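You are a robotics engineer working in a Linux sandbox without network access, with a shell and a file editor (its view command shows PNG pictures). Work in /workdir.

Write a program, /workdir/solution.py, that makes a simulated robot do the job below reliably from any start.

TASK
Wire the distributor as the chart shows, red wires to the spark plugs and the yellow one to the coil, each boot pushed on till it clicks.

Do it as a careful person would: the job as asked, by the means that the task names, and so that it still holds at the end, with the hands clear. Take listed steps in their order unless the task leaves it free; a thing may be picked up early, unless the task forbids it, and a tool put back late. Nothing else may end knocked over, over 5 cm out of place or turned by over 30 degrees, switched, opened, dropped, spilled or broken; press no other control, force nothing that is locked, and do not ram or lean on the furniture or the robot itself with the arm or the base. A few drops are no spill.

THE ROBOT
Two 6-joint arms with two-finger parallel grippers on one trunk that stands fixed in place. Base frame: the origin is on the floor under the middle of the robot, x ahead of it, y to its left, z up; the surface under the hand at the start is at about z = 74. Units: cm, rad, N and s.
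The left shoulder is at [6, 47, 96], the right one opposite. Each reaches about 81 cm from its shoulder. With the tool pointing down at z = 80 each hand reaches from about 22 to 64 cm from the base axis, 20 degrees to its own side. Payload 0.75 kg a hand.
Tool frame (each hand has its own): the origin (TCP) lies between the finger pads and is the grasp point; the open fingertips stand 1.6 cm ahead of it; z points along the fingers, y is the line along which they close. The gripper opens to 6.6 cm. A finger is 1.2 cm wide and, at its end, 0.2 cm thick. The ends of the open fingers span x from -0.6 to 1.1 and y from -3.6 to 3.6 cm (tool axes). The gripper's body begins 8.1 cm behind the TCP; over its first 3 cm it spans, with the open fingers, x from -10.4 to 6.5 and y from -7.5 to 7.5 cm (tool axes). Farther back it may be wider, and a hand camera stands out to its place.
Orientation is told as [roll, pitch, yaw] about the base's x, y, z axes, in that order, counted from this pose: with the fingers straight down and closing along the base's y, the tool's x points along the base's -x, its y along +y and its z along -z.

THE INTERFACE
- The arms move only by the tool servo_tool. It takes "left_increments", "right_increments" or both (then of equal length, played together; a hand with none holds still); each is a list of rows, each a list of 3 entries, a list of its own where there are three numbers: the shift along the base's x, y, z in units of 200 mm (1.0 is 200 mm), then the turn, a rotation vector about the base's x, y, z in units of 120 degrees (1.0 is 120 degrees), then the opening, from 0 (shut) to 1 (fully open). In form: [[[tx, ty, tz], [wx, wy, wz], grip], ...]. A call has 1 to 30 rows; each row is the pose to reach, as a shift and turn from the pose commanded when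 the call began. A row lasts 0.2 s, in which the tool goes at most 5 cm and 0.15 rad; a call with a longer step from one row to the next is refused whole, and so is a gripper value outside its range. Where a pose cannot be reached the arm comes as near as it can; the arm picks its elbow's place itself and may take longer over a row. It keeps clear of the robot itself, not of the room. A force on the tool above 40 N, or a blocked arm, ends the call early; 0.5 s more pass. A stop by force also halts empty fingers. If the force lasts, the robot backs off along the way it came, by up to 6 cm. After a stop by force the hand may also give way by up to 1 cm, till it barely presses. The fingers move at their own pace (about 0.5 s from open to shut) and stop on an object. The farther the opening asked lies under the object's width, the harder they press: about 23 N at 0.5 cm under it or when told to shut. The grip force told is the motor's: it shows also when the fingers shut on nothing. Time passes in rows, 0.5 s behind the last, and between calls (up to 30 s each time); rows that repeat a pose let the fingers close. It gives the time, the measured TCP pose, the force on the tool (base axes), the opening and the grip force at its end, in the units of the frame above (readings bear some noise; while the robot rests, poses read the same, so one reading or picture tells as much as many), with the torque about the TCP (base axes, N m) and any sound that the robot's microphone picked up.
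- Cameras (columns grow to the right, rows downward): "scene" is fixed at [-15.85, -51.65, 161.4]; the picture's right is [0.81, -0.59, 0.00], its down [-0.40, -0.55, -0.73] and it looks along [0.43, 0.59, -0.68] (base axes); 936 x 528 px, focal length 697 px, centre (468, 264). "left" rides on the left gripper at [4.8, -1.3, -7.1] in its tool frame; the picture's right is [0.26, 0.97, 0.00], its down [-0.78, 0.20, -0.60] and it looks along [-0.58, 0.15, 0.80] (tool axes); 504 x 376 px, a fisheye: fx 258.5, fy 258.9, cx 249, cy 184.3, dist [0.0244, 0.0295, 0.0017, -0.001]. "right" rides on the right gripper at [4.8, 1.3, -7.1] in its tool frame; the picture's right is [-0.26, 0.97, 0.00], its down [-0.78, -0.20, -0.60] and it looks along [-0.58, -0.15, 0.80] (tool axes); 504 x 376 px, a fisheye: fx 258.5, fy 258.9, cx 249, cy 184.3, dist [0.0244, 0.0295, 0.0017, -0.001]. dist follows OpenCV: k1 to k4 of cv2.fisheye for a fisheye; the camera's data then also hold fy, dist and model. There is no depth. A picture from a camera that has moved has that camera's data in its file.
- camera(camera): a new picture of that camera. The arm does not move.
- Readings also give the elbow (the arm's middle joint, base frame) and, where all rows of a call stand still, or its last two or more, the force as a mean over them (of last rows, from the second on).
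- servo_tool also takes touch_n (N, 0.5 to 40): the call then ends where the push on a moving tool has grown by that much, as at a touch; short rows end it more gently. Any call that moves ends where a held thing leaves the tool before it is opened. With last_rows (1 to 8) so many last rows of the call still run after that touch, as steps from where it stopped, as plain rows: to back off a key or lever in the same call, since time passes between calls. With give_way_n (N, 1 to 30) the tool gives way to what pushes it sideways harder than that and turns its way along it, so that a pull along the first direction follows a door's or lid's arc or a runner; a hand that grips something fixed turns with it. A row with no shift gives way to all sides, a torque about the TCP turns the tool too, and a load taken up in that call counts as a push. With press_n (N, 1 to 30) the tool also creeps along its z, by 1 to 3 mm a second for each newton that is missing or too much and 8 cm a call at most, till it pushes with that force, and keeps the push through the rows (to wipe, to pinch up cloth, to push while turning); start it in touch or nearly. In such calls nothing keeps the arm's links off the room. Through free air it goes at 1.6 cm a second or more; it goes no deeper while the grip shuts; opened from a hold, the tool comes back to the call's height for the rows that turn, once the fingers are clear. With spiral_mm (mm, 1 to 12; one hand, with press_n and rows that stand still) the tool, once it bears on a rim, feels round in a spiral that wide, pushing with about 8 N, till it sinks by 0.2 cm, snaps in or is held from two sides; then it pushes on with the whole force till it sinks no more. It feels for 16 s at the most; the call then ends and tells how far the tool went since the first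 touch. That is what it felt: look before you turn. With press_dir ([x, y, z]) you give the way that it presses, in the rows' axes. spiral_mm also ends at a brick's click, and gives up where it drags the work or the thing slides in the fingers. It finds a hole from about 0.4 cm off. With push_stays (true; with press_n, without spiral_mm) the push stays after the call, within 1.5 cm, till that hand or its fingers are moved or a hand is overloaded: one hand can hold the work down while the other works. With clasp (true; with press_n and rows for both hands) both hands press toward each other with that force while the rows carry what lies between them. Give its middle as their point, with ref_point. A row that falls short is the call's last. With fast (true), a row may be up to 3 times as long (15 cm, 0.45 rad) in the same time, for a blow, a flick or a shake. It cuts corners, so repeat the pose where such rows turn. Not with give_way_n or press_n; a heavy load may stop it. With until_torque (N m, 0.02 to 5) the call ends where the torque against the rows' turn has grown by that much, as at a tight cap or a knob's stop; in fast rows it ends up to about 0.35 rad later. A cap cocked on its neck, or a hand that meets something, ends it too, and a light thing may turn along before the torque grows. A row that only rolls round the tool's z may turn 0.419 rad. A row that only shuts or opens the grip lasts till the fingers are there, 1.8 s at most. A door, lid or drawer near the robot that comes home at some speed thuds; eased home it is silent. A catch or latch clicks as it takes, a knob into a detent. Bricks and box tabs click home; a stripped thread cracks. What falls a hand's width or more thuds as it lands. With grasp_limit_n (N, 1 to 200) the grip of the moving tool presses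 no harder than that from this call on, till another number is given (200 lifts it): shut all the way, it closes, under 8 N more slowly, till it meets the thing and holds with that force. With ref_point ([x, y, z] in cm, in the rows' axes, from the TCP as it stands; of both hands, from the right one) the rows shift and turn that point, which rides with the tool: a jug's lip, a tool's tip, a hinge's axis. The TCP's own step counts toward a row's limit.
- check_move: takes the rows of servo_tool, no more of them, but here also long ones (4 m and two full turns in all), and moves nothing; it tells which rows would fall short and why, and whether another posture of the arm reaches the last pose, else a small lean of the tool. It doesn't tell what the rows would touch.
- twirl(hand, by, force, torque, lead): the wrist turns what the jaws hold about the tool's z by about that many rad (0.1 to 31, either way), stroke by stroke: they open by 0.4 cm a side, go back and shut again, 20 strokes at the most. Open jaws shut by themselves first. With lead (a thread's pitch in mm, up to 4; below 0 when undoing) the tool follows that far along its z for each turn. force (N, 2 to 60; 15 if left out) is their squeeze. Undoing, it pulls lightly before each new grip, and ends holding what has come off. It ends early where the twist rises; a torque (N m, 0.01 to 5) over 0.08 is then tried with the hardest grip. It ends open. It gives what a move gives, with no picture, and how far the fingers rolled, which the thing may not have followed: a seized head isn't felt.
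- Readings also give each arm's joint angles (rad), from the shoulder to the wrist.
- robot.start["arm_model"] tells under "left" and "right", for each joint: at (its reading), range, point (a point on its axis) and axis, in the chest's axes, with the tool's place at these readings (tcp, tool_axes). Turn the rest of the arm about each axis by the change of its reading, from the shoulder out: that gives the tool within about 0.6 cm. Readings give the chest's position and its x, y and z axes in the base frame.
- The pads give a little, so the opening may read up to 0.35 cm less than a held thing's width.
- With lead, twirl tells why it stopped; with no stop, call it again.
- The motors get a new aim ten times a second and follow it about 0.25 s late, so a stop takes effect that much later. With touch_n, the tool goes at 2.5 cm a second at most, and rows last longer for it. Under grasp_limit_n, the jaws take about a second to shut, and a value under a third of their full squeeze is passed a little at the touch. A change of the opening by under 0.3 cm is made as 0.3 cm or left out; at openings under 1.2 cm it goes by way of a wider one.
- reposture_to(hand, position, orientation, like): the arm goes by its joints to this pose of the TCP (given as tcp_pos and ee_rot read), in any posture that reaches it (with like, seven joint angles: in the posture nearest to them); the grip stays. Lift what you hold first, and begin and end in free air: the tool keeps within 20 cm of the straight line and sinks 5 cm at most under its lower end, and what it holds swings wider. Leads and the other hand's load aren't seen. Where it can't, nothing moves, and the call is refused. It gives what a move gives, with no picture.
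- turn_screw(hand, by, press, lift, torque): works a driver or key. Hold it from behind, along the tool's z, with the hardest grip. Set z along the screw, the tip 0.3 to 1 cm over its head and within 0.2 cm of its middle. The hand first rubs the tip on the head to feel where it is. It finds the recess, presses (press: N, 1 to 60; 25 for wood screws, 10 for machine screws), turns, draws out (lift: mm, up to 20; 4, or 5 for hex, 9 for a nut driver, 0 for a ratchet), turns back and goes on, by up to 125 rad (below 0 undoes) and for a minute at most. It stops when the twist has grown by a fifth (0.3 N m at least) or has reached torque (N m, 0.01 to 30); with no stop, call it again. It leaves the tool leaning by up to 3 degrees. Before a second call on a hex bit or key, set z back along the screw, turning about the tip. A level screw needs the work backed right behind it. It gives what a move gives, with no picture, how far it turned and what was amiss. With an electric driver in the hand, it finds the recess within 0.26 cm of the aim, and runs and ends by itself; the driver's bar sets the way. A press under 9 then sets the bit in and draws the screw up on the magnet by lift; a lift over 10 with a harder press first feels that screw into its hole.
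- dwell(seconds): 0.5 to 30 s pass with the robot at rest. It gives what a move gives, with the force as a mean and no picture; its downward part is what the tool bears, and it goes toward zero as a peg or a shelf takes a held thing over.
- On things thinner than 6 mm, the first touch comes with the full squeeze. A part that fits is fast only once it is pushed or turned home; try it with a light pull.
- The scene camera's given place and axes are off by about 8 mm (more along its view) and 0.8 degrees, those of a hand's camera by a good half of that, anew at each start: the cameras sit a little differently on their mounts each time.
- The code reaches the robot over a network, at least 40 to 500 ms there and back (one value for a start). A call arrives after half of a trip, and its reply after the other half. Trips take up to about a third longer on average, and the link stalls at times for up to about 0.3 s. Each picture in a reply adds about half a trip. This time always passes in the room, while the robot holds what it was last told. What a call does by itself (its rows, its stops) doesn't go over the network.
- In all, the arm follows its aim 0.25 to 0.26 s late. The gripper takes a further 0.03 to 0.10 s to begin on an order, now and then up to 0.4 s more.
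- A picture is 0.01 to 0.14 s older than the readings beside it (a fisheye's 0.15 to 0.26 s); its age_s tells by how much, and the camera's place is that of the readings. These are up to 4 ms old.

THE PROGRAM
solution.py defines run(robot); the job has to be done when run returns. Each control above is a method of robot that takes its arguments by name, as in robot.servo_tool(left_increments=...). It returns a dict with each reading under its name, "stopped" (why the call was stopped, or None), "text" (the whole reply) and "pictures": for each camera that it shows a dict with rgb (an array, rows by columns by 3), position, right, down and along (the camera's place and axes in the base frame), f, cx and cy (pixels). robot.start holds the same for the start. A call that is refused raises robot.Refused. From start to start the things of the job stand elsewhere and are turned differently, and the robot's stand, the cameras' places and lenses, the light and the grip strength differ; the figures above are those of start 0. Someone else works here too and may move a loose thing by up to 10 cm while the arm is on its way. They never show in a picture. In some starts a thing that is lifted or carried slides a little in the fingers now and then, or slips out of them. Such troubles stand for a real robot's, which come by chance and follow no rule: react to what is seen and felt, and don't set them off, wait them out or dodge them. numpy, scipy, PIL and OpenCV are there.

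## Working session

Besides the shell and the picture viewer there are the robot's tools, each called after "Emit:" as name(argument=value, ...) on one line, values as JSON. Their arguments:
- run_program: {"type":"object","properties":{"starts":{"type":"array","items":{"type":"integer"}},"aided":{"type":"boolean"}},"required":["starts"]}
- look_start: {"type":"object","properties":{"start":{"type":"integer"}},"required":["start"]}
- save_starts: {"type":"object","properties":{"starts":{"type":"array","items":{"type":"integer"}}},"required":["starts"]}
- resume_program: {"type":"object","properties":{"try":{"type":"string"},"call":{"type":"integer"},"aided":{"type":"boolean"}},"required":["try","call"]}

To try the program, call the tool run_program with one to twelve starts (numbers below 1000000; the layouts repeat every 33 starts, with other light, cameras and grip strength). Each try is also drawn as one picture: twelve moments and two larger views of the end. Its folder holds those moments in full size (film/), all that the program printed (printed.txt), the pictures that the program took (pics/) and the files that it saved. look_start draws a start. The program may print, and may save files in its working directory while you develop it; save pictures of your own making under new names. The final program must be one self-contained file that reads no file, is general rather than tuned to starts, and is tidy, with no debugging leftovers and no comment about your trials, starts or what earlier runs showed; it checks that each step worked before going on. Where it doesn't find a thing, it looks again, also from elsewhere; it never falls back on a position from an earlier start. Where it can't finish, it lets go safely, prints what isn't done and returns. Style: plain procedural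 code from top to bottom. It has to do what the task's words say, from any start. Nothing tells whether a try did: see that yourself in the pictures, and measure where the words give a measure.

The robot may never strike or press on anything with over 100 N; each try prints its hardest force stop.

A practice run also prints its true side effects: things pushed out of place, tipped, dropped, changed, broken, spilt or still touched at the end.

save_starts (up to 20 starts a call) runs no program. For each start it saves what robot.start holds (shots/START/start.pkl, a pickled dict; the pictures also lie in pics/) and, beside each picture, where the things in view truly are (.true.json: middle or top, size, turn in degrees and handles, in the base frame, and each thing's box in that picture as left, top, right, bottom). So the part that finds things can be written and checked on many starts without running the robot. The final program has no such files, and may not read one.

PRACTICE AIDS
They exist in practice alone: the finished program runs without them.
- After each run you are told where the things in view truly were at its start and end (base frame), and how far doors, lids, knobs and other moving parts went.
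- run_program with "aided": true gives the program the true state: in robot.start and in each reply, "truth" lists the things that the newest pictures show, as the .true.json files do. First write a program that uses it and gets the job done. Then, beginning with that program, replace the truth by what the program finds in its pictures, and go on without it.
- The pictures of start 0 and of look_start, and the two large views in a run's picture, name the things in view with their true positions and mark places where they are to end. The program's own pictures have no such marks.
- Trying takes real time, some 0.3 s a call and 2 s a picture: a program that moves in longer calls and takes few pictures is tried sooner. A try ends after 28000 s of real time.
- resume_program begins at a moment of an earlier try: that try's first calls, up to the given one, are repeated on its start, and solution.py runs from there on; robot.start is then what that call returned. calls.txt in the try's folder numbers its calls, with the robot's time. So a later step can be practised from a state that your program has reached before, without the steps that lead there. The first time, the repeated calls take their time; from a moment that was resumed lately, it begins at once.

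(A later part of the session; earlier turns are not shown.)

```bash
cd /workdir && cat src/p6.py
```

```text
# ------------------------------------------------------------------- actions

def rest_pose(hand):
    return pose(tool_axes(0, 0.2), [33, 47 * SIDE[hand], 108])


def park(job, hand):
    if length(tool_pose(job, hand)[:3, 3] - rest_pose(hand)[:3, 3]) > 5:
        travel(job, hand, rest_pose(hand))


def make_room(job, hand):
    park(job, "left" if hand == "right" else "right")


def look_at(job, hand, target, distance, heading, pitch):
    """Looks at a place from as near to the given direction as the arm allows."""
    turn, lean, farther = grid(np.arange(-1.5, 1.6, 0.25), np.arange(0, 1.2, 0.15), [-4, 0, 5, 10]).T
    tools = gazing(job, hand, target, distance + farther, heading + turn, lean)
    cost = strain(joints_for(job, hand, tools)) + 2 * np.abs(turn) + 3 * np.abs(lean - pitch) + 0.2 * np.abs(farther)
    cost += 5 * np.maximum(4 - clearance(job, tools, hand_balls(hand, FULL_WIDTH), solids(job) + cables(job)), 0)
    sights = target + np.linspace(0.1, 0.8, 8)[:, None] * (place(tools, job[hand]["mount"][None, :3, 3]) - target)
    cost += 2 * np.maximum(3 - prism_distance(sights - TABLE * UP, ROBOT_STAND), 0).max(-1)
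    make_room(job, hand)
    if cost.min() < OUT_OF_QUESTION:
        travel(job, hand, tools[cost.argmin()])
    return look(job, hand)


def set_grip(job, hand, width):
    command(job, hand, [job[hand]["aim"]] * 2, width / FULL_WIDTH)


def holding(job, hand):
    return job[hand]["grip"] == 0 and 1.25 < job[hand]["width"] < 2.1


def let_go(job, hand):
    set_grip(job, hand, RELEASE_WIDTH)
    slide(job, hand, backed(tool_pose(job, hand), STANDOFF), 0.6)


def free_boots(job, view, colour):
    """The boots in a view that are on no post, each as the list of what it may be."""
    eye = view["pose"][:3, 3]
    taken = np.array([post_pose(job, post)[:3, 3] + z * UP for post in job["seated"] for z in (1, 2.5, 4, 5.5)])
    taken = taken.reshape(-1, 3) - eye

    def free(boot):
        offset = boot["state"][:3] - eye
        in_line = length(np.cross(taken, unit(offset))) < 1.4
        as_far = np.abs(np.log(length(taken) / length(offset))) < (0.25 if boot["fit"] > 0.85 else 0.55)
        return not np.any(in_line & as_far)

    return [fits for fits in sightings(job, view, colour) if free(fits[0])]


def settled(fits, hanging):
    """Settles on what a blob is: whether it lies or hangs, and the side to which its cable will fall."""
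    flat = min(fits, key=lambda s: laid_down(s)[1])
    lying, surprise = laid_down(flat)
    if surprise > 12 or (hanging and flat["state"][2] > TABLE + 2):
        return dict(max(fits, key=lambda s: s["fit"] + 0.3 * s["state"][5]), lies=False, bow=-UP)
    aside = np.cross(UP, lying["state"][3:])
    side = np.sign((trace_cable(lying, 12)[-1] - lying["state"][:3]) @ aside)
    return dict(flat, lies=True, bow=side * aside - 0.32 * UP)


def see_again(job, hand, boot):
    """Looks at a boot anew; returns it (or None), and whether it is where it was."""
    view = look(job, hand)
    blobs = free_boots(job, view, boot["colour"])
    matches = [merged(s, boot) for fits in [*blobs, refits(view, boot)] for s in fits]
    if matches and min(surprise for _, surprise in matches) < 25:
        again, surprise = min(matches, key=lambda match: match[1] - 20 * match[0]["fit"])
        note("  again", again["state"], "surprise %.1f fit %.2f lying %.1f" % (surprise, again["fit"], laid_down(again)[1]), true_near(again["state"][:3]))  # dev
        if boot["lies"] == (laid_down(again)[1] < 12):
            return dict(again, bow=boot["bow"], lies=boot["lies"], fit=max(again["fit"], boot["fit"])), True
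        return settled([again], False), False
    near = [fits for fits in blobs if length(fits[0]["state"][:3] - boot["state"][:3]) < 3.5]
    note("  moved?", [(s["state"], round(x)) for s, x in matches], true_near(boot["state"][:3]))  # dev
    if not near:
        return None, False
    again = settled(near[0], not boot["lies"])
    same = again["lies"] == boot["lies"] and again["state"][3:] @ boot["state"][3:] > 0.9
    return dict(again, bow=boot["bow"]) if same else again, False


def boot_in_hand(job, hand, colour, held, known=True):
    """Measures how the boot sits between the fingers; returns that pose and how well it fits.

    A known pose is given up only for one that suits the picture clearly better.
    """
    view = look(job, hand)
    to_camera = invert(camera_mount(job, hand, job["values"]))
    tool = view["pose"] @ to_camera
    best = fit_boot(view, colour, to_camera @ held, 0.015, 0.04) if known else None
    grip, to_beat = shift((held @ [0, 0, GRIP_SPOT, 1])[:3]), max(best["fit"] + 0.2, 0.7) if best else 0.65 * known
    note("  still", best and round(best["fit"], 2))  # dev
    for pivot, slip in ((0, 0), (0.35, 0), (-0.35, 0), (0, 0.9), (0, -0.9), (0.7, 0), (-0.7, 0)):
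        if best and best["fit"] > 0.78:
            break
        guess = grip @ nudge([0, pivot, 0, 0, 0, 0]) @ invert(grip) @ held @ shift(slip * UP)
        boot = fit_boot(view, colour, to_camera @ guess, 0.15, 0.4)
        score = boot["fit"] - 0.3 * length(boot["state"][3:] - (tool @ held)[:3, 2]) if boot else 0
        if score > to_beat:
            best, to_beat = boot, score + 0.05
    if best is None:
        note("  held: not seen")  # dev
        return held, 0
    held = invert(tool) @ boot_pose(best["state"][:3], best["state"][3:], (tool @ held)[:3, 0])
    note("  held mouth", held[:3, 3], "axis", held[:3, 2], "fit %.2f w %.2f" % (best["fit"], job[hand]["width"]), "world", best["state"], true_near(best["state"][:3]))  # dev
    return held, best["fit"]


def grip_boot(job, hand, colour, held):
    """Shuts the fingers; returns the boot's pose in them if they hold its thick part, else None."""
    set_grip(job, hand, 0)
    if not holding(job, hand):
        return None
    held, fit = boot_in_hand(job, hand, colour, held, known=False)
    along = (0.2 - held[0, 3]) / held[0, 2]
    return held if fit > 0 and 0.5 < along < 2.7 and (held @ [0, 0, along, 1])[2] < 1.5 else None


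def note_hang(job, boot, step):
    """Notes the direction in which a second end truly hangs from its post."""
    if step["other"] in job["seated"]:
        job["seated"][step["other"]] = heading_of(invert(post_pose(job, step["other"])) @ [*boot["state"][:3], 1])


def awkward(job, hand, held, planned, step):
    """Whether a boot has come to sit in the fingers so that it is much harder to seat than was planned."""
    costs = [spin_costs(job, hand, T, step, job[hand]["joints"]).min() for T in (held, planned) if step["post"]]
    note("  grip costs", np.array(costs))  # dev
    return bool(costs) and (costs[0] > costs[1] + 6 or overhang(held) > 0.05)


def pick(job, hand, boot, step):
    """Homes in on a boot and grips it; returns its pose in the hand, or None."""
    make_room(job, hand)
    spot, steady, closer = boot["state"][:3], False, 0
    for turn in range(14):
        if not steady or turn == 1:
            if closer:
                slide(job, hand, backed(tool_pose(job, hand), STANDOFF), 0.6)
            note_hang(job, boot, step)
            cost, before, after = plan_grasp(job, hand, boot, step)
            closer = 0
        goal = resting_pose(boot) @ invert(before)
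        off = nudge_of(invert(tool_pose(job, hand)) @ goal)
        note("  off", off)  # dev
        if cost > OUT_OF_QUESTION:
            break
        if closer and length(off[:3]) < 0.15 and length(off[3:] / [0.35, 0.3, 0.15]) < 0.7 + 0.3 * closer:
            held = grip_boot(job, hand, boot["colour"], after)
            if held is None:
                break
            if turn > 8 or not awkward(job, hand, held, after, step):
                return held
            squared = tool_pose(job, hand) @ held
            boot, steady = dict(boot, state=np.r_[middle_of(squared), squared[:3, 2]]), False
            set_grip(job, hand, READY_WIDTH)
            continue
        if turn and length(off[:3]) < 0.35 and length(off[3:5]) < 2.5 and off[5] < STANDOFF + 3:
            if not closer:
                set_grip(job, hand, READY_WIDTH)
            closer += 1
            arrived = slide(job, hand, goal, 0.5)
        else:
            closer, arrived = 0, travel(job, hand, backed(goal, STANDOFF))
        again, steady = see_again(job, hand, boot)
        if not closer and (again is None or misgivings(job, again, step) > 50):
            job["shunned"].append(spot)
            break
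        if not arrived:
            break
        boot, steady = again or boot, steady or again is None
    job["failed"].append(goal)
    if closer:
        let_go(job, hand)
    return None


def pull_off(job, hand, post, colour, before, after):
    """Grips the boot on a post and pulls it off; returns its pose in the hand, or None."""
    def grasp(distance):
        return backed(post_pose(job, post) @ pose(about(2, job["seated"][post]), 0 * UP) @ invert(before), distance)

    make_room(job, hand)
    job["failed"].append(grasp(0))
    if not travel(job, hand, grasp(STANDOFF)):
        return None
    set_grip(job, hand, READY_WIDTH)
    arrived = all(look(job, hand) and slide(job, hand, grasp(distance), 0.5) for distance in (STANDOFF, 3, 0, 0))
    held = grip_boot(job, hand, colour, after) if arrived else None
    if held is not None:
        slide(job, hand, shift(5 * UP) @ tool_pose(job, hand), 0.3)
        if job["pops"]:
            job["pops"] -= 1
            del job["seated"][post]
            held = boot_in_hand(job, hand, colour, held, known=False)[0]
            if holding(job, hand):
                return held
    let_go(job, hand)
    return None


def pull_clear(job, hand):
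    """Lays a boot that was just gripped down again, a little farther from the engine."""
    here = tool_pose(job, hand)
    out = 4 * np.sign(here[1, 3] - job["values"][1])
    for y, z in ((0.3 * out, 1.5), (out, 1.5), (out, 0.1)):
        slide(job, hand, shift([0, y, z]) @ here, 0.5)


def put_down(job, hand, held):
    """Lifts a wire by the boot that is held, and draws it out on the table beside the engine."""
    held = boot_pose(middle_of(held), held[:3, 2], UP)
    x, y, spin = grid([-4, 2, 8, 14], SIDE[hand] * np.array([26, 31]), SPINS[::2]).T
    low = engine_pose(job["values"]) @ pose(about(2, spin) @ about(1, 1.4), np.c_[x, y, np.full(len(x), 1.8)])
    tools = np.stack([shift(12 * level(spin) + 24 * UP) @ low, low]) @ invert(held)
    cost = strain(joints_for(job, hand, tools)).sum(0) + 3 * snag(job, low) - 6 * np.cos(spin) + 0.1 * x
    cost += 3 * np.maximum(1 - clearance(job, tools, hand_balls(hand, RELEASE_WIDTH), solids(job)), 0).sum(0)
    k = cost.argmin(); note("  put down", x[k], y[k], np.degrees(spin[k]), "cost %.1f" % cost[k])  # dev
    for goal in (shift(17 * UP) @ tool_pose(job, hand), *tools[:, cost.argmin()]):
        if holding(job, hand):
            travel(job, hand, goal, held)


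def push_home(job, hand):
    """Pushes straight down in steps of some newtons, and eases off; returns whether it clicked."""
    arm = job[hand]
    here = tool_pose(job, hand)[:3, 3]  # dev
    step = -3 * levers(arm, arm["joints"], 0) / STIFFNESS
    for _ in range(10):
        reply = command(job, hand, [arm["aim"] + step])
        clicked = "snap" in reply["text"] or "click" in reply["text"]
        note("   push", tool_pose(job, hand)[:3, 3] - here, reply[hand + "_contact_force"], true_near(here))  # dev
        if clicked or not reply["played"] or reply[hand + "_contact_force"][2] > 31:
            break
    command(job, hand, np.linspace(arm["aim"], arm["joints"] - slack(arm, arm["joints"]).mean(0), 5)[1:])
    return clicked


def grip_higher(job, hand, held):
    """Grips a boot that is nearly home anew, farther from its mouth; returns its pose in the hand."""
    boot = tool_pose(job, hand) @ held
    set_grip(job, hand, HOLD_WIDTH + 0.7)
    slide(job, hand, shift((overhang(held) + 0.5) * UP) @ tool_pose(job, hand), 0.3)
    set_grip(job, hand, 0)
    note("  higher", overhang(held), overhang(invert(tool_pose(job, hand)) @ boot))  # dev
    return invert(tool_pose(job, hand)) @ boot


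def stand_upright(job, hand, held, step, spin):
    """Raises a first end beside the engine, and leans it to the side to which its cable is to swing."""
    x, y, z, lean = grid([0, 6, -5], SIDE[hand] * np.array([30, 36, 23, 16]), [16, 22, 12], [0.55, 0.3]).T
    boots = raised(job, step["post"], spin, np.c_[x, y, z], lean)
    tools = boots @ invert(held)
    cost = strain(joints_for(job, hand, tools)) + snag(job, boots) - 10 * lean
    cost += 0.05 * np.abs(x) + 0.3 * np.abs(np.abs(y) - 32) + 0.1 * np.abs(z - 16)
    cost += 3 * np.maximum(3 - clearance(job, tools, hand_balls(hand, HOLD_WIDTH), solids(job) + cables(job)), 0)
    k = cost.argmin(); note("  upright", x[k], y[k], z[k], lean[k], "cost %.1f snag %.1f" % (cost[k], snag(job, boots)[k]))  # dev
    if travel(job, hand, tools[cost.argmin()], held):
        listen(job, job["robot"].dwell(seconds=1.5))


def seat(job, hand, held, step):
    """Carries a held boot to its post and pushes it on; returns whether it clicked."""
    post, anchored, origin = step["post"], step["other"] in job["seated"], job[hand]["joints"]
    planned, spin, pushes, height, bias = None, None, 0, np.inf, np.zeros(3)

    def over(height):
        return post_pose(job, post) @ pose(about(2, spin), bias + height * UP) @ invert(held)

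    def on_post(held):
        return shift(-bias) @ invert(post_pose(job, post)) @ tool_pose(job, hand) @ held

    for _ in range(24):
        if planned is None or (height > 2.1 and length(nudge_of(invert(planned) @ held) * [3, 3, 0, 1, 1, 1]) > 0.7):
            cost = spin_costs(job, hand, held, step, origin)
            note("  seat", post, "spin %.0f cost %.1f" % (np.degrees(SPINS[cost.argmin()]), cost.min()))  # dev
            if cost.min() > OUT_OF_QUESTION:
                return False
            if spin is None and not anchored:
                stand_upright(job, hand, held, step, SPINS[cost.argmin()])
                look(job, "scene")  # dev
            spin, planned, height = SPINS[cost.argmin()], held, 4.2
            if holding(job, hand) and not travel(job, hand, over(height), held, step["other"]):
                if length(tool_pose(job, hand)[:3, 3] - over(height)[:3, 3]) > 3:
                    return False
        if not holding(job, hand) or job["pops"]:
            return False
        seen, fit = boot_in_hand(job, hand, step["colour"], held)
        if fit > 0.5:
            held = seen
        boot = on_post(held)
        aside, height, lean = length(boot[:2, 3]), boot[2, 3], length(boot[:2, 2])
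        note("  over", boot[:3, 3], "lean", boot[:2, 2])  # dev
        if aside > 4:
            planned = None
            continue
        if height < 1.7 and aside < 0.25 and lean < 0.25:
            slide(job, hand, over(0.4), 0.3)
            if push_home(job, hand):
                job["seated"][post] = spin
                boot_in_hand(job, hand, step["colour"], held)  # dev
                return True
            pushes, planned = pushes + 1, None
            seen, fit = boot_in_hand(job, hand, step["colour"], held)
            mouth = on_post(seen)[:3, 3]
            if fit > 0.6 and mouth[2] < 1.1 and length(mouth[:2]) < 0.5:
                bias = bias + 0.7 * mouth * [1, 1, 0]
                held = grip_higher(job, hand, seen) if mouth[2] < overhang(seen) + 0.3 else seen
            note("  stuck", mouth, "bias", bias)  # dev
            goal = shift(3.2 * UP) @ tool_pose(job, hand)
        elif height < 2.0:
            goal = shift((2.6 - height) * UP) @ tool_pose(job, hand)
        elif aside > 0.7 or lean > 0.17:
            goal = over(3.4)
        else:
            goal = over(1.2 if height < 3 and aside < 0.2 else 2.5)
        height += goal[2, 3] - tool_pose(job, hand)[2, 3]
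        slide(job, hand, goal, 0.4)
        if pushes == 3:
            break
    return False
```

```bash
cd /workdir && cat src/p7.py
```

```text
# ----------------------------------------------------------------------- job

MOST_TRIES = 18
CALIBRATION_VIEWS = np.radians([(-15, 52, -30), (-90, 58, 90), (-45, 45, 120), (-90, 45, -60), (-120, 45, 120)])
# Round the post from where a second end should hang, and round that place for a low view from the side.
HANG_VIEWS = np.array([(0, 0), (0.6, 0), (-0.6, 0), (0, 1), (0, -1), (1.2, 0), (-1.2, 0), (2, 0), (-2, 0), (3, 0)])


def on_engine(job, x, y, z):
    return (engine_pose(job["values"]) @ [x, y, z, 1])[:3]


def find_engine(job):
    """Looks with the scene camera, then with the hands from high up, till the engine is found."""
    for camera, y in (("scene", 0), ("left", 12), ("right", 0), ("left", 0), ("right", 12)):
        if camera in HANDS:
            lookout = gazing(job, camera, np.array([42, y, 80]), 38, -0.5 * SIDE[camera], 0.3)
            follow(job, camera, inverse(job[camera], lookout))
        view = view_of(job, camera, job["robot"].camera(camera=camera)["pictures"][camera])
        search_engine(job, view)
        found = calibrate(job, view)
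        note("engine", camera, found, job["values"][:4]); record(job, dict(view, pose=camera_pose(job, view, job["values"])))  # dev
        if camera in HANDS:
            follow(job, camera, inverse(job[camera], rest_pose(camera)))
        if found:
            return True
    return False


def calibrate_arm(job, hand):
    make_room(job, hand)
    for angles in CALIBRATION_VIEWS * [SIDE[hand], 1, SIDE[hand]]:
        T = gazing(job, hand, on_engine(job, 5, 0, 8), 26, *angles)
        gap = clearance(job, T, hand_balls(hand, FULL_WIDTH), solids(job))
        if joint_room(joints_for(job, hand, T)) > 0 and gap > 2.5:
            travel(job, hand, T)
            look(job, hand)


def lookouts(job, step):
    """Places to look for a boot, the likeliest first, each with a heading and a pitch for the camera.

    They change from search to search, since the fingers hide a part of each view.
    """
    places = [(np.r_[point[:2], TABLE + 5], 0, 0.15) for point in job["lost"]]
    if step["other"] in job["seated"]:
        for turn, sideways in HANG_VIEWS + [job["seated"][step["other"]], 0]:
            x, y, _ = POSTS[step["other"]] + HANG * level(turn)
            places.append((on_engine(job, x, y, 6), turn + np.pi + sideways, 0.95 if sideways else 0.55))
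    else:
        for side, (x, y) in product(SIDE[step["side"]] * np.array([1, -1]), [(4, 21), (2, 35), (-6, 27)]):
            places.append((on_engine(job, x, side * y, 0), -side * np.pi / 2, 0.15))
    places += [(on_engine(job, x, 0, 6), 0, 0.15) for x in (-8, 8, 24)]
    aside = 5 * min(job["searches"], 1) * level(2.4 * job["searches"])
    return [(target + aside, heading + 0.1 * aside[1], pitch) for target, heading, pitch in places]


def choose_boot(job, steps):
    """Looks round for the boot to take next; returns the hand, the boot and the step for it, or None."""
    second = steps[0]["other"] in job["seated"]
    best, lowest = None, 25 + 4 * len(failed_hangs(job, steps[0])) if second else 70
    steps = steps if second else [*steps, dict(steps[0], post=None)]
    for tried, (target, heading, pitch) in enumerate(lookouts(job, steps[0])):
        looker = "left" if target[1] > 3 else "right"
        for fits in free_boots(job, look_at(job, looker, target, 32, heading, pitch), steps[0]["colour"]):
            boot, supposed = settled(fits, second), dict(job, seated=dict(job["seated"]))
            doubt = misgivings(job, boot, steps[0])
            note("  option", boot["state"], "doubt %.1f" % doubt, "fit %.2f" % boot["fit"], "bow", boot["bow"], true_near(boot["state"][:3]))  # dev
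            note_hang(supposed, boot, steps[0])
            if doubt < 10:
                note_hang(job, boot, steps[0])
            for hand, step in product(hands_for(boot["state"]), steps):
                if doubt < lowest:
                    cost = plan_grasp(supposed, hand, boot, step)[0] + 2 * (hand != looker)
                    if cost < min(lowest - doubt, OUT_OF_QUESTION):
                        best, lowest = (hand, boot, step), cost + doubt
        if lowest < GOOD_ENOUGH + 14 * tried and best:
            break
    return best


def put_on(job, hand, held, step):
    """Seats a held boot, or else takes it back to where it hung or lay; then lets go."""
    origin = tool_pose(job, hand)
    seated = seat(job, hand, held, step)
    if not seated and holding(job, hand):
        job["failed"].append(origin)
        if origin[2, 3] < TABLE + 2.5 or (step["other"] in job["seated"] and not job["pops"]):
            travel(job, hand, shift(0.6 * UP) @ origin, held, step["other"])
        else:
            put_down(job, hand, held)
    job["lost"] = [] if holding(job, hand) else [tool_pose(job, hand)[:3, 3]]
    let_go(job, hand)
    note("=== result", step["post"], seated, "lost" * len(job["lost"]))  # dev
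    look(job, "scene")  # dev


def fit_end(job, steps):
    """One attempt to find, pick and seat a boot; returns whether a boot was found."""
    note("=== step", [step["post"] for step in steps], "call", CALLS[0])  # dev
    choice = choose_boot(job, steps)
    if choice is None:
        return False
    hand, boot, step = choice
    held = pick(job, hand, boot, step)
    if held is not None and step["post"]:
        put_on(job, hand, held, step)
    elif held is not None:
        if boot["lies"]:
            pull_clear(job, hand)
        else:
            put_down(job, hand, held)
        let_go(job, hand)
        note("=== result", "aside" if boot["lies"] else "down", "True")  # dev
        look(job, "scene")  # dev
    return True


def rehang(job, wire, post):
    """Takes a wire's first end off again and seats it otherwise, so that its second end hangs within reach."""
    note("=== step rehang", [post], "call", CALLS[0])  # dev
    hangs = job["seated"][post]
    job["hung"].append((post, hangs))
    bare = dict(job, seated={name: spin for name, spin in job["seated"].items() if name != post})
    boot = {"state": np.r_[middle_of(post_pose(job, post)), UP], "lies": False, "bow": level(hangs + job["values"][3])}
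    plans = [(hand, step, *plan_grasp(bare, hand, boot, step))
             for hand, step in product(hands_for(boot["state"]), next_steps(bare, wire))]
    hand, step, cost, *grasp = min(plans, key=lambda plan: plan[2] + 8 * (plan[0] != wire[3]))
    note("  plan", hand, step["post"], "cost %.1f" % cost)  # dev
    held = pull_off(job, hand, post, step["colour"], *grasp) if cost < OUT_OF_QUESTION else None
    if held is not None:
        job["failed"], job["shunned"] = [], []
        put_on(job, hand, held, step)


def boot_shows(job, view, post, colour):
    """The share of a seated boot's silhouette that has its colour, or None if it is out of sight."""
    eye = invert(post_pose(job, post)) @ view["pose"]
    points = grid([-0.55, 0, 0.55], [0.6, 1.2, 1.8, 2.4]) @ [unit(np.cross(UP, eye[:3, 3])), UP]
    pixels, offsets = project(view, place(invert(eye), points)), points - eye[:3, 3]
    own, other = (sample(coverage(view, c), pixels) for c in (colour, "yellow" if colour == "red" else "red"))
    clear = cast(ENGINE, eye[:3, 3] + POSTS[post], unit(offsets))[0] > length(offsets) - 1
    clear &= inside(view, pixels, 8) & ((other < 0.8) | (own > 0.8))
    return np.mean(own[clear] > (0.8 if colour == "red" else 0.4)) if view["tracked"] and clear.sum() > 5 else None


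def check_boots(job):
    """Looks at the engine from both sides, and forgets the boots that are off their posts."""
    views = [look_at(job, hand, on_engine(job, 5, 0, 13), 26, -0.8 * SIDE[hand], 0.75) for hand in HANDS]
    shares = {}
    for colour, *ends, _ in WIRES:
        for post in set(ends) & set(job["seated"]):
            seen = [boot_shows(job, view, post, colour) for view in views]
            shares[post] = min([share for share in seen if share is not None], default=0.85)
    note("=== check", job["pops"], {k: round(float(v), 2) for k, v in shares.items()})  # dev
    for rank, post in enumerate(sorted(shares, key=shares.get)):
        if shares[post] < (0.9 if rank < job["pops"] else 0.2):
            del job["seated"][post]
    job["pops"] = 0


def next_steps(job, wire):
    """The ways to go on with a wire: its second end, or either end first."""
    colour, tower, end, side = wire
    steps = [{"colour": colour, "post": post, "other": other, "side": side}
             for post, other in ((tower, end), (end, tower)) if post not in job["seated"]]
    if len(steps) == 1:
        return steps
    hangs = np.array([hang_costs(job, step) for step in steps])
    return [dict(step, hang=hang) for step, hang in zip(steps, hangs - hangs.min())]


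def wire_up(job):
    """Fits one end after the other, always finishing a wire before beginning the next."""
    tries, stage = dict.fromkeys(WIRES, 0), None
    while True:
        wires = [wire for wire in WIRES if ends_on(job, wire) < 2 and tries[wire] < MOST_TRIES]
        if not wires:
            return
        wire = max(wires, key=lambda wire: ends_on(job, wire))
        if stage != (wire, set(job["seated"])):
            stage, steps = (wire, set(job["seated"])), next_steps(job, wire)
            job.update(failed=[], shunned=[], lost=[], searches=0)
        found = fit_end(job, steps)
        job["searches"] += 1
        tries[wire] += 1 if found else 3
        if job["pops"] or len(job["seated"]) == len(POSTS) or (not found and ends_on(job, wire)):
            check_boots(job)
        stuck = stage == (wire, set(job["seated"])) and (not found or len(job["failed"]) > 2)
        if stuck and ends_on(job, wire) and tries[wire] < MOST_TRIES:
            rehang(job, wire, steps[0]["other"])


def run(robot):
    job = new_job(robot)
    try:
        for hand in HANDS:
            follow(job, hand, inverse(job[hand], rest_pose(hand)), 1.0)
        if find_engine(job):
            for hand in HANDS:
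                calibrate_arm(job, hand)
            wire_up(job)
            for hand in HANDS:
                park(job, hand)
        else:
            print("The engine was not found.")
    except robot.Refused as refusal:
        print("A move was refused:", refusal)
        for hand in HANDS:
            set_grip(job, hand, FULL_WIDTH)
    for post in POSTS:
        if post not in job["seated"]:
            print("Not done: no boot on the", post)
```

```bash
cd /workdir && cat src/p3.py src/p4.py
```

```text
# ----------------------------------------------------------------- clearance

# Upright prisms: middle x and y, half sizes, rounding, height over the table.
FIXTURES = [(7.6, 0, 13.75, 17.9, 0, 1.95), (14.6, 0, 6.25, 16.6, 0, 7.85), (17.65, 0, 2.5, 15.7, 0.4, 11.9),
            (17.7, 8, 0, 0, 1.6, 12.65), (0, 0, 0, 0, 5, 10.05), (0, 6, 1.5, 0.8, 0.2, 6.8),
            (-0.5, -12.5, 0, 0, 2.75, 10.35), (40, 32, 13, 32, 0, 29), (0, 90, 90, 30, 0, 90)]
ROBOT_STAND = [(-20, 0, 38, 80, 0, 10), (6, 47, 0, 0, 10.5, 16), (6, -47, 0, 0, 10.5, 16)]
FULL_WIDTH = 6.6
GRAZE = 0.3  # how much nearer the hand may come to the table than to other things
CABLE_LENGTH = 26
HANG = 23  # how far from its post a wire's free boot hangs
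HANGING = np.array([(3, 7.5), (8, 7), (13, 5), (18, 1), (HANG, -4)])  # that cable: how far out, how far up


def prism_distance(points, prisms):
    prisms = np.array(prisms, np.float32)
    x, y, z = np.moveaxis(points.astype(np.float32), -1, 0)[..., None]
    dx, dy = np.abs(x - prisms[:, 0]) - prisms[:, 2], np.abs(y - prisms[:, 1]) - prisms[:, 3]
    side = np.hypot(np.maximum(dx, 0), np.maximum(dy, 0)) + np.minimum(np.maximum(dx, dy), 0) - prisms[:, 4]
    top = z - prisms[:, 5]
    return (np.hypot(np.maximum(side, 0), np.maximum(top, 0)) + np.minimum(np.maximum(side, top), 0)).min(-1)


def solids(job, without=None):
    """Prisms for the engine, the chart, the wall, the posts and the boots on them."""
    prisms = list(FIXTURES)
    for name, (x, y, z) in POSTS.items():
        if name in job["seated"] and name != without:
            prisms += [(x, y, 0, 0, 0.9, z + 3.3), (x, y, 0, 0, 0.45, z + 6)]
        elif name != without:
            prisms += [(x, y, 0, 0, 0.87, z), (x, y, 0, 0, 0.45, z + 2)]
    return prisms


def cables(job, without=None):
    """Prisms under the arches that the cables of the seated boots make."""
    columns = [(0, 0, 0, 0)]
    for _, *ends, _ in WIRES:
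        on = [post for post in ends if post in job["seated"] and without not in ends]
        if len(on) == 2:
            a, b = np.array([POSTS[post] for post in on])
            turn = np.linspace(0.4, np.pi - 0.4, 8)[:, None]
            rise = BOOT_LENGTH + (14.6 - length(b - a) / 3) * np.sin(turn) ** 0.6
            columns += list(np.c_[a + (b - a) * np.sin(turn / 2) ** 2 + rise * UP, 0.5 + np.sin(turn) ** 2])
        elif on:
            out = level(job["seated"][on[0]])
            columns += [(*(POSTS[on[0]] + far * out + rise * UP), 1) for far, rise in HANGING[:-1]]
    return [(x, y, 0, 0, radius, z) for x, y, z, radius in columns]


def dangling(boot):
    """Points of the cable that hangs from a boot in the air."""
    out = level(heading_of(boot[..., :3, 2] + 0.23 * boot[..., :3, 0]))[..., None, :]
    far, rise = HANGING.T[..., None]
    droop = 0.6 * far * np.arccos(np.clip(boot[..., 2, 2], -1, 1))[..., None, None]
    return np.maximum(boot[..., None, :3, 3] + far * out + (rise - droop) * UP, [-np.inf, -np.inf, TABLE + 0.5])


def tether(boot, other):
    """Points of the cable between two boots."""
    t, swell = np.linspace(0, 1, 21)[:, None], np.arange(0.5, 2.2, 0.1)[:, None, None]
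    tails = [end[:3, 3] + BOOT_LENGTH * end[:3, 2] for end in (boot, other)]
    curves = tails[0] + t * t * (3 - 2 * t) * (tails[1] - tails[0])
    curves = curves + 3 * t * (1 - t) * swell * (10 * (1 - t) * boot[:3, 2] + 7 * t * other[:3, 2])
    return curves[np.abs(length(np.diff(curves, axis=1)).sum(1) - CABLE_LENGTH).argmin()]


def room_at(job, points, prisms):
    """The distance of points from the prisms and the robot's stand."""
    local = place(invert(engine_pose(job["values"])), points)
    return np.minimum(prism_distance(local, prisms), prism_distance(points - TABLE * UP, ROBOT_STAND))


def snag(job, boots):
    """How far the cable that dangles from a boot comes within 3 cm of something."""
    points = place(invert(engine_pose(job["values"])), dangling(boots))
    return np.maximum(3 - prism_distance(points, solids(job) + cables(job)), 0).max(-1)


def hand_balls(hand, width, held=None):
    """Balls (x, y, z, radius) that cover the gripper and the boot that it holds."""
    balls = [(x, y, -9.8, 2.8) for x in (-1.7, 1.7) for y in (-6, -2, 2, 6)]
    balls += [(5.5, -1.5 * SIDE[hand], -8.1, 2.2), (-8.2, 0, -12.4, 4), (-3, 0, -14, 5), (0, 0, -20, 5.5)]
    for z in (1.4, 0.5, -0.8, -2.4, -4.2, -6.2):
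        half, radius = np.interp(z, FINGER[:, 0], FINGER[:, 1]), np.interp(z, FINGER[:, 0], FINGER[:, 2]) / 2
        balls += [(0.2 + x * (half - radius), y * (width / 2 + radius), z, radius) for x in (-1, 1) for y in (-1, 1)]
    if held is not None:
        balls += [(*(held @ [0, 0, z, 1])[:3], 0.9) for z in (0.6, 2, 3.4)]
    return np.array(balls)


def clearance(job, poses, balls, prisms):
    """The gap between the hand at each pose and the prisms, the table or the robot's stand."""
    flat, gaps = poses.reshape(-1, 4, 4), []
    for first in range(0, len(flat), 200):
        points = place(flat[first:first + 200], balls[:, :3])
        gap = np.minimum(room_at(job, points, prisms), points[..., 2] - job["values"][2] + GRAZE)
        gaps.append((gap - balls[:, 3]).min(-1))
    return np.concatenate(gaps).reshape(poses.shape[:-2])


# -------------------------------------------------------------------- motion

GAZE = 0.25


def tool_pose(job, hand, joints=None):
    """Where the tool truly is at these joint readings."""
    arm = job[hand]
    return forward(arm, (arm["joints"] if joints is None else joints) + joint_error(job["values"], hand))


def joints_for(job, hand, T):
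    return inverse(job[hand], T) - joint_error(job["values"], hand)


def listen(job, reply):
    """Counts the pops of boots that come off."""
    job["pops"] += sum(line.count("pop") for line in reply["text"].splitlines() if line.startswith("heard"))
    return reply


def command(job, hand, aims, grip=None):
    """Sends commanded joint angles as rows; returns the reply, with whether they were all played."""
    arm = job[hand]
    arm["grip"] = arm["grip"] if grip is None else grip
    origin, poses = forward(arm, arm["aim"]), forward(arm, np.array(aims))
    turns = Rotation.from_matrix(poses[:, :3, :3] @ origin[:3, :3].T).as_rotvec() / np.radians(120)
    steps = (poses[:, :3, 3] - origin[:3, 3]) / 20
    rows = [[step, turn, arm["grip"]] for step, turn in zip(steps.tolist(), turns.tolist())]
    reply = listen(job, job["robot"].servo_tool(**{hand + "_increments": rows}))
    R = Rotation.from_euler("xyz", reply[hand + "_ee_rot"]).as_matrix() * [-1, 1, -1]
    arm["joints"], arm["width"] = inverse(arm, pose(R, reply[hand + "_tcp_pos"])), reply[hand + "_width"]
    played = not reply["stopped"] and "out of reach" not in reply["text"]
    if played:
        arm["aim"] = aims[-1]
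    elif "the commanded pose is now the measured one" in reply["text"]:
        arm["aim"] = arm["joints"]
    else:
        arm["aim"] = arm["joints"] - slack(arm, arm["joints"]).mean(0)
    note("  cmd", hand, len(rows), "t", reply["t"], "F", reply[hand + "_contact_force"], "w", arm["width"], reply["stopped"], "snap" * ("snap" in reply["text"]))  # dev
    return dict(reply, played=played)


def follow(job, hand, knots, grip=None, pace=1.0):
    """Moves along straight lines in joint space, making up for friction; returns whether it came to the end."""
    arm = job[hand]
    knots = np.vstack([arm["joints"], knots])
    fine = np.linspace(0, len(knots) - 1, 20 * len(knots))
    path = np.transpose([np.interp(fine, np.arange(len(knots)), joint) for joint in knots.T])
    poses = forward(arm, path)
    steps = nudge_of(invert(poses[:-1]) @ poses[1:])
    rows = np.max([length(steps[:, :3]) / 0.1, length(steps[:, 3:]) / 3.2, length(np.diff(path, axis=0)) / 0.17], 0)
    rows = np.r_[0, np.cumsum(rows)] / pace
    ticks = np.arange(np.ceil(rows[-1] + min(3, 2.5 * np.sqrt(rows[-1])) + 0.01)) + 0.5
    done = np.r_[0, np.cumsum(np.minimum(np.minimum(ticks / 2, ticks[::-1] / 4), 1))]
    path = np.transpose([np.interp(done / done[-1] * rows[-1], rows, joint) for joint in path.T])
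    aims, lag = [], arm["joints"] - arm["aim"]
    for before, joints in zip(path, path[1:]):
        lag = np.clip(lag - np.clip(25 * (joints - before), -0.02, 0.02), *slack(arm, joints))
        aims.append(joints - lag)
    aims += [aims[-1]] * (1 + (len(aims) > 6))
    for first in range(0, len(aims), 30):
        if not command(job, hand, aims[first:first + 30], grip)["played"]:
            return False
    note("   miss", forward(arm, arm["joints"])[:3, 3] - forward(arm, knots[-1])[:3, 3], "mrad", np.round(1e3 * (arm["joints"] - knots[-1])), "moved", np.round(1e3 * (knots[-1] - knots[0])), "at", knots[-1])  # dev
    arm["aim"] = arm["aim"] + 0.5 * (arm["joints"] - knots[-1])
    return True


def slide(job, hand, goal, pace):
    """Moves the tool to a pose along a straight line; returns whether nothing held it up."""
    here = tool_pose(job, hand)
    step = nudge_of(invert(here) @ goal)
    parts = np.linspace(0, 1, 2 + int(length(step[3:]) / 1.5))[1:, None]
    played = follow(job, hand, joints_for(job, hand, here @ nudge(parts * step)), pace=pace)
    return played and length((tool_pose(job, hand) - goal)[:3, 3]) < 0.6


def travel(job, hand, goal, held=None, anchor=None):
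    """Takes the open hand, or the boot that it holds, to a pose by a clear way: straight, or up and over.

    A boot may also come in level at the end.  The anchor is the post on which its wire already sits.
    """
    arm, here = job[hand], tool_pose(job, hand)
    ways = grid([0, 5, 11, 18], [0, 4, 10, 18], [0, 1], [0] if held is None else [0, 6])
    rise, fall, arched, run_in = ways.T[..., None]
    entry = shift(-run_in * level(heading_of(goal[:3, 2]))) @ goal
    ends = np.stack([shift(rise * UP) @ here, shift(fall * UP) @ entry], 1)
    knots = joints_for(job, hand, ends)
    middle = tool_pose(job, hand, knots.mean(1))
    middle[:, :3, 3] = ends[:, :, :3, 3].mean(1) + 3 * UP
    middle = np.where(arched > 0, joints_for(job, hand, middle), knots.mean(1))
    knots = [arm["joints"], knots[:, 0], middle, knots[:, 1], *(joints_for(job, hand, T) for T in (entry, goal))]
    knots = np.stack(np.broadcast_arrays(*knots), 1)
    parts = np.linspace(0, 1, 8)[1:, None]
    paths = (knots[:, :-1, None] + parts * np.diff(knots, axis=1)[:, :, None]).reshape(len(knots), -1, 6)
    poses, balls = tool_pose(job, hand, paths), hand_balls(hand, FULL_WIDTH if held is None else 2, held)
    cost = length(np.diff(poses[..., :3, 3], axis=1)).sum(1) + 8 * length(np.diff(knots, axis=1)).sum(1)
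    cost += 300 * np.maximum(-joint_room(paths[:, 7:]).min(1), 0)
    apart = [length(place(poses, balls[:, :3]) - place(end, balls[:, :3])).min(-1) for end in (here, goal)]
    for prisms, margin, weight in ((solids(job), 4, 1), (cables(job, anchor), 6, 0.5)):
        first, last = clearance(job, np.stack([here, goal]), balls, prisms)
        wanted = np.minimum(margin, np.minimum(first + 0.4 * apart[0], last + 0.4 * apart[1]))
        lack = np.maximum(wanted - clearance(job, poses, balls, prisms), 0)
        cost += weight * (20 * lack.max(1) + 3 * (lack ** 2).sum(1))
    if anchor in job["seated"]:
        tail = [0, 0, BOOT_LENGTH + 2, 1]
        taut = length(poses @ held @ tail - post_pose(job, anchor) @ tail).max(1)
        cost += 10 * np.maximum(taut - 20, 0) ** 1.5
    elif held is not None:
        ends = dangling(poses @ held)[..., -1, :]
        cost += (snag(job, poses @ held)[:, 1:] * length(np.diff(ends, axis=1))).sum(1)
        if ends[0, 0, 2] < TABLE + 1 and prism_distance(ends[0, 0] - TABLE * UP, ROBOT_STAND) < 16:
            cost -= 2 * rise[:, 0]  # a low way would push the far end under the stand
    note("  route", ways[cost.argmin()], "cost %.0f cable lack %.1f" % (cost.min(), lack[cost.argmin()].max()))  # dev
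    return follow(job, hand, knots[cost.argmin(), 1:], *((1.0, 1.0) if held is None else (0.0, 0.7)))


def look(job, camera):
    """A new view, with the camera's pose as the calibration has it."""
    view = view_of(job, camera, listen(job, job["robot"].camera(camera=camera))["pictures"][camera])
    view["tracked"] = calibrate(job, view)
    view["pose"] = camera_pose(job, view, job["values"])
    record(job, view)  # dev
    return view


def gazing(job, hand, target, distance, heading, pitch, spin=0.0):
    """Tool poses from which the camera sees a target ahead of the fingertips."""
    R = tool_axes(heading, pitch) @ about(2, np.asarray(spin)) @ about(1, np.asarray(GAZE))
    eye = target - np.asarray(distance)[..., None] * tool_axes(heading, pitch)[..., 2]
    return pose(R, eye - R @ job[hand]["mount"][:3, 3])


# --------------------------------------------------------------------- boots

BOOT_RADIUS = 0.9
FLOORS = (0.42, 0.72)  # of a wire's colour; the higher one parts it from the cap and the board
TILTS = np.radians([0, 22, 40, 56])
YELLOW_PARTS = np.array([(0, 6.4, 5.1), (-0.5, -12.5, 7.0)])  # the vacuum unit and the coil's label


def stencil(tilt):
    """Points just inside (weight > 0) and outside the silhouette of a boot tilted toward the eye."""
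    canvas = np.zeros((81, 201), np.uint8)
    for z in np.arange(0, BOOT_LENGTH + 1.2, 0.05):
        radius = 20 * np.interp(z, *np.transpose(BOOT_PROFILE), right=0.3)
        middle = (round(100 + 20 * (z - BOOT_LENGTH / 2) * np.cos(tilt)), 40)
        cv2.ellipse(canvas, middle, (round(radius * np.sin(tilt)), round(radius)), 0, 0, 360, 1, -1)
    depth = cv2.distanceTransform(canvas, cv2.DIST_L2, 5) - cv2.distanceTransform(1 - canvas, cv2.DIST_L2, 5)
    cells = grid(np.arange(2, 200, 7), np.arange(4, 80, 6))
    points, depth = (cells - [100, 40]) / 20, depth[cells[:, 1], cells[:, 0]] / 20
    inner = depth > 0.12
    outer = (depth < -0.15) & (depth > -0.6) & (points[:, 0] < (BOOT_LENGTH / 2 + 0.8) * np.cos(tilt))
    return points[inner | outer], (inner / inner.sum() - outer / outer.sum())[inner | outer]


STENCILS = [stencil(tilt) for tilt in TILTS]


def coverage(view, colour, floor=FLOORS[0]):
    """1 where the picture has a wire's colour, 0 where it has not."""
    return np.clip((view[colour] - floor) / 0.45, 0, 1)


def thick_spots(view, cover):
    """Rays through the thick parts of a coverage, each with the distance at which a boot looks so thick."""
    depth, spots = cv2.distanceTransform(np.uint8(cover > 0.6), cv2.DIST_L2, 5), []
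    depth[view["fingers"] > 0] = 0
    while depth.max() >= 4 and len(spots) < 60:
        radius, pixel = depth.max(), np.array(np.unravel_index(depth.argmax(), depth.shape)[::-1])
        cv2.circle(depth, pixel.tolist(), int(2 * radius), 0, -1)
        rays = sight(view, pixel + radius * np.array([[0, 0], [1, 0], [0, 1]]))
        spots.append((rays[0], BOOT_RADIUS / length(rays[1:] - rays[0]).mean()))
    return spots


def best_stencil(view, cover, ray, distance):
    """The silhouette that suits a blob best: its score, middle, direction and tilt."""
    right = unit(np.cross([0, 1, 0], ray))
    turn, offset, scale = grid(np.arange(0, 2 * np.pi, 0.2), [0, 0.45, 0.9, 1.35], [0.87, 1, 1.13]).T[..., None]
    along = np.cos(turn) * right + np.sin(turn) * np.cross(ray, right)
    axes = np.stack([along, np.cross(ray, along)], 1)
    best = (-1,)
    for tilt, (points, weights) in zip(TILTS, STENCILS):
        middles = scale * distance * ray + offset * np.cos(tilt) * along
        pixels = project(view, middles[:, None] + points @ axes)
        scores = np.where(inside(view, pixels), sample(cover, pixels), 0.5) @ weights
        if scores.max() > best[0]:
            best = scores.max(), middles[scores.argmax()], along[scores.argmax()], tilt
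    return best


def fit_boot(view, colour, guess, turn=0.25, spread=0.5):
    """Fits a boot to its edges, from a pose in the camera's frame; returns a sighting or None.

    A sighting has the boot's middle and axis as its state, and their covariance.
    """
    def slopes(T):
        return np.block([[np.cross(np.eye(3), middle_of(T) - T[:3, 3]).T @ T[:3, :3], T[:3, :3]],
                         [np.cross(np.eye(3), T[:3, 2]).T @ T[:3, :3], np.zeros((3, 3))]])

    distance, ray = length(middle_of(guess)), unit(middle_of(guess))
    pixel, deep = distance / view["f"], guess[:3, :3].T @ ray
    about_middle = np.eye(6)
    about_middle[3, 1], about_middle[4, 0] = -BOOT_LENGTH / 2, BOOT_LENGTH / 2
    prior = np.diag([turn, turn, 0.001, spread, spread, spread]) ** 2
    prior[3:, 3:] += np.outer(deep, deep) * (0.1 * spread * distance) ** 2
    reaches = [r for r in (14, 10, 7, 5) if r < spread / pixel] + [4, 3, 2, 2]
    change, doubt, met, sought = align(BOOT, [view], [guess], about_middle @ prior @ about_middle.T, reaches, colour)
    if met[0] < max(10, 0.4 * sought[0]):
        return None
    T, ray = view["pose"] @ guess @ nudge(change), view["pose"][:3, :3] @ ray
    doubt = slopes(T) @ doubt @ slopes(T).T + np.diag([0.1, 0.1, 0.1, 0.03, 0.03, 0.03]) ** 2
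    doubt += np.kron(np.diag([0.35 * pixel * distance, 0.1 + pixel]) ** 2, np.outer(ray, ray))
    return {"state": np.r_[middle_of(T), T[:3, 2]], "doubt": doubt, "fit": met[0] / sought[0],
            "view": view, "colour": colour}


def sightings(job, view, colour):
    """For each blob that looks like a boot, what it may be: tilted toward the eye or away."""
    eye, found, kept = view["pose"][:3, 3], [], []
    parts = place(engine_pose(job["values"]), YELLOW_PARTS) - eye
    for floor, least in zip(FLOORS, (0.62, 0.78)):
        cover = coverage(view, colour, floor)
        for ray, distance in thick_spots(view, cover):
            way = view["pose"][:3, :3] @ ray
            if (eye + 0.75 * distance * way)[2] < TABLE or not 6 < distance < 48:
                continue
            if colour == "yellow" and np.any((length(np.cross(parts, way)) < 3.2) & (length(parts) < 1.6 * distance)):
                continue
            score, middle, along, tilt = best_stencil(view, cover, ray, distance)
            if score < 0.68:
                continue
            axes = [np.cos(t) * along + np.sin(t) * ray for t in (tilt + 0.1, -tilt - 0.1)]
            fits = [fit_boot(view, colour, boot_pose(middle, axis)) for axis in axes]
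            fits = sorted((s for s in fits if s and possible(job, s)), key=lambda s: -s["fit"])
            if fits and fits[0]["fit"] > least:
                found.append(fits)
    for fits in sorted(found, key=lambda fits: -fits[0]["fit"]):
        offset = fits[0]["state"][:3] - eye
        if all(length(np.cross(offset, unit(other[0]["state"][:3] - eye))) > 1 for other in kept):
            kept.append(fits)
    return kept


def refits(view, boot):
    """Fits of a boot in a new view, begun from the poses that an earlier sighting leaves open."""
    middle, axis = np.split(boot["state"], 2)
    ray = unit(middle - boot["view"]["pose"][:3, 3])
    deep = 1.2 * ray * np.sqrt(ray @ boot["doubt"][:3, :3] @ ray)
    guesses = [boot_pose(middle + k * deep, axis - flip * (axis @ ray) * ray) for k in (0, -1, 1) for flip in (0, 2)]
    fits = [fit_boot(view, boot["colour"], invert(view["pose"]) @ guess) for guess in guesses]
    return [s for s in fits if s and s["fit"] > 0.72]


def possible(job, boot):
    """Whether a boot could be there: over the table and outside the engine."""
    middle, give = boot["state"][:3], 2.5 * np.sqrt(np.trace(boot["doubt"][:3, :3]))
    local = place(invert(engine_pose(job["values"])), middle[None])
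    return middle[2] > TABLE + 0.9 - give and prism_distance(local, FIXTURES)[0] > 0.7 - min(give, 1)


def corrected(boot, rows, values, noise):
    """A sighting with a measurement of some rows of its state added, and that one's surprise."""
    miss, weight = values - boot["state"][rows], np.linalg.inv(boot["doubt"][np.ix_(rows, rows)] + noise)
    gain = boot["doubt"][:, rows] @ weight
    doubt = boot["doubt"] - gain @ boot["doubt"][rows]
    return dict(boot, state=boot["state"] + gain @ miss, doubt=doubt), miss @ weight @ miss


def merged(new, old):
    noise = old["doubt"] + np.diag([0.25, 0.25, 0.25, 0.05, 0.05, 0.05]) ** 2
    return corrected(new, list(range(6)), old["state"], noise)


def laid_down(boot):
    """The sighting as a boot that lies on the table, and how surprising that is."""
    return corrected(boot, [2, 5], np.array([TABLE + BOOT_RADIUS, 0]), np.diag([0.3, 0.04]) ** 2)


def propped_up(boot):
    """The sighting as a boot that reaches no lower than the table."""
    upright = abs(unit(boot["state"][3:])[2])
    lowest = TABLE + BOOT_LENGTH / 2 * upright + BOOT_RADIUS * np.sqrt(max(1 - upright ** 2, 0))
    return boot if boot["state"][2] > lowest else corrected(boot, [2], lowest, 0.01)[0]


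def trace_cable(boot, reach):
    """Points of the cable that leaves a lying boot, as far as it can be followed."""
    view = boot["view"]
    cover, to_camera = np.clip(view[boot["colour"]], 0, 1), invert(view["pose"])
    point, heading = boot["state"][:3] + 2.3 * boot["state"][3:], heading_of(boot["state"][3:])
    points, bends = [point], np.linspace(-0.45, 0.45, 13)
    for step in range(reach):
        point = np.r_[point[:2], TABLE + max(0.35, 0.8 - 0.1 * step)]
        ahead = point + level(heading + bends)[:, None] * np.linspace(0.4, 2.4, 6)[:, None]
        scores = sample(cover, project(view, place(to_camera, ahead))).mean(1) - 0.3 * bends ** 2
        if scores.max() < 0.25:
            break
        heading += bends[scores.argmax()]
        point = point + level(heading)
        points.append(point)
    return np.array(points)
```

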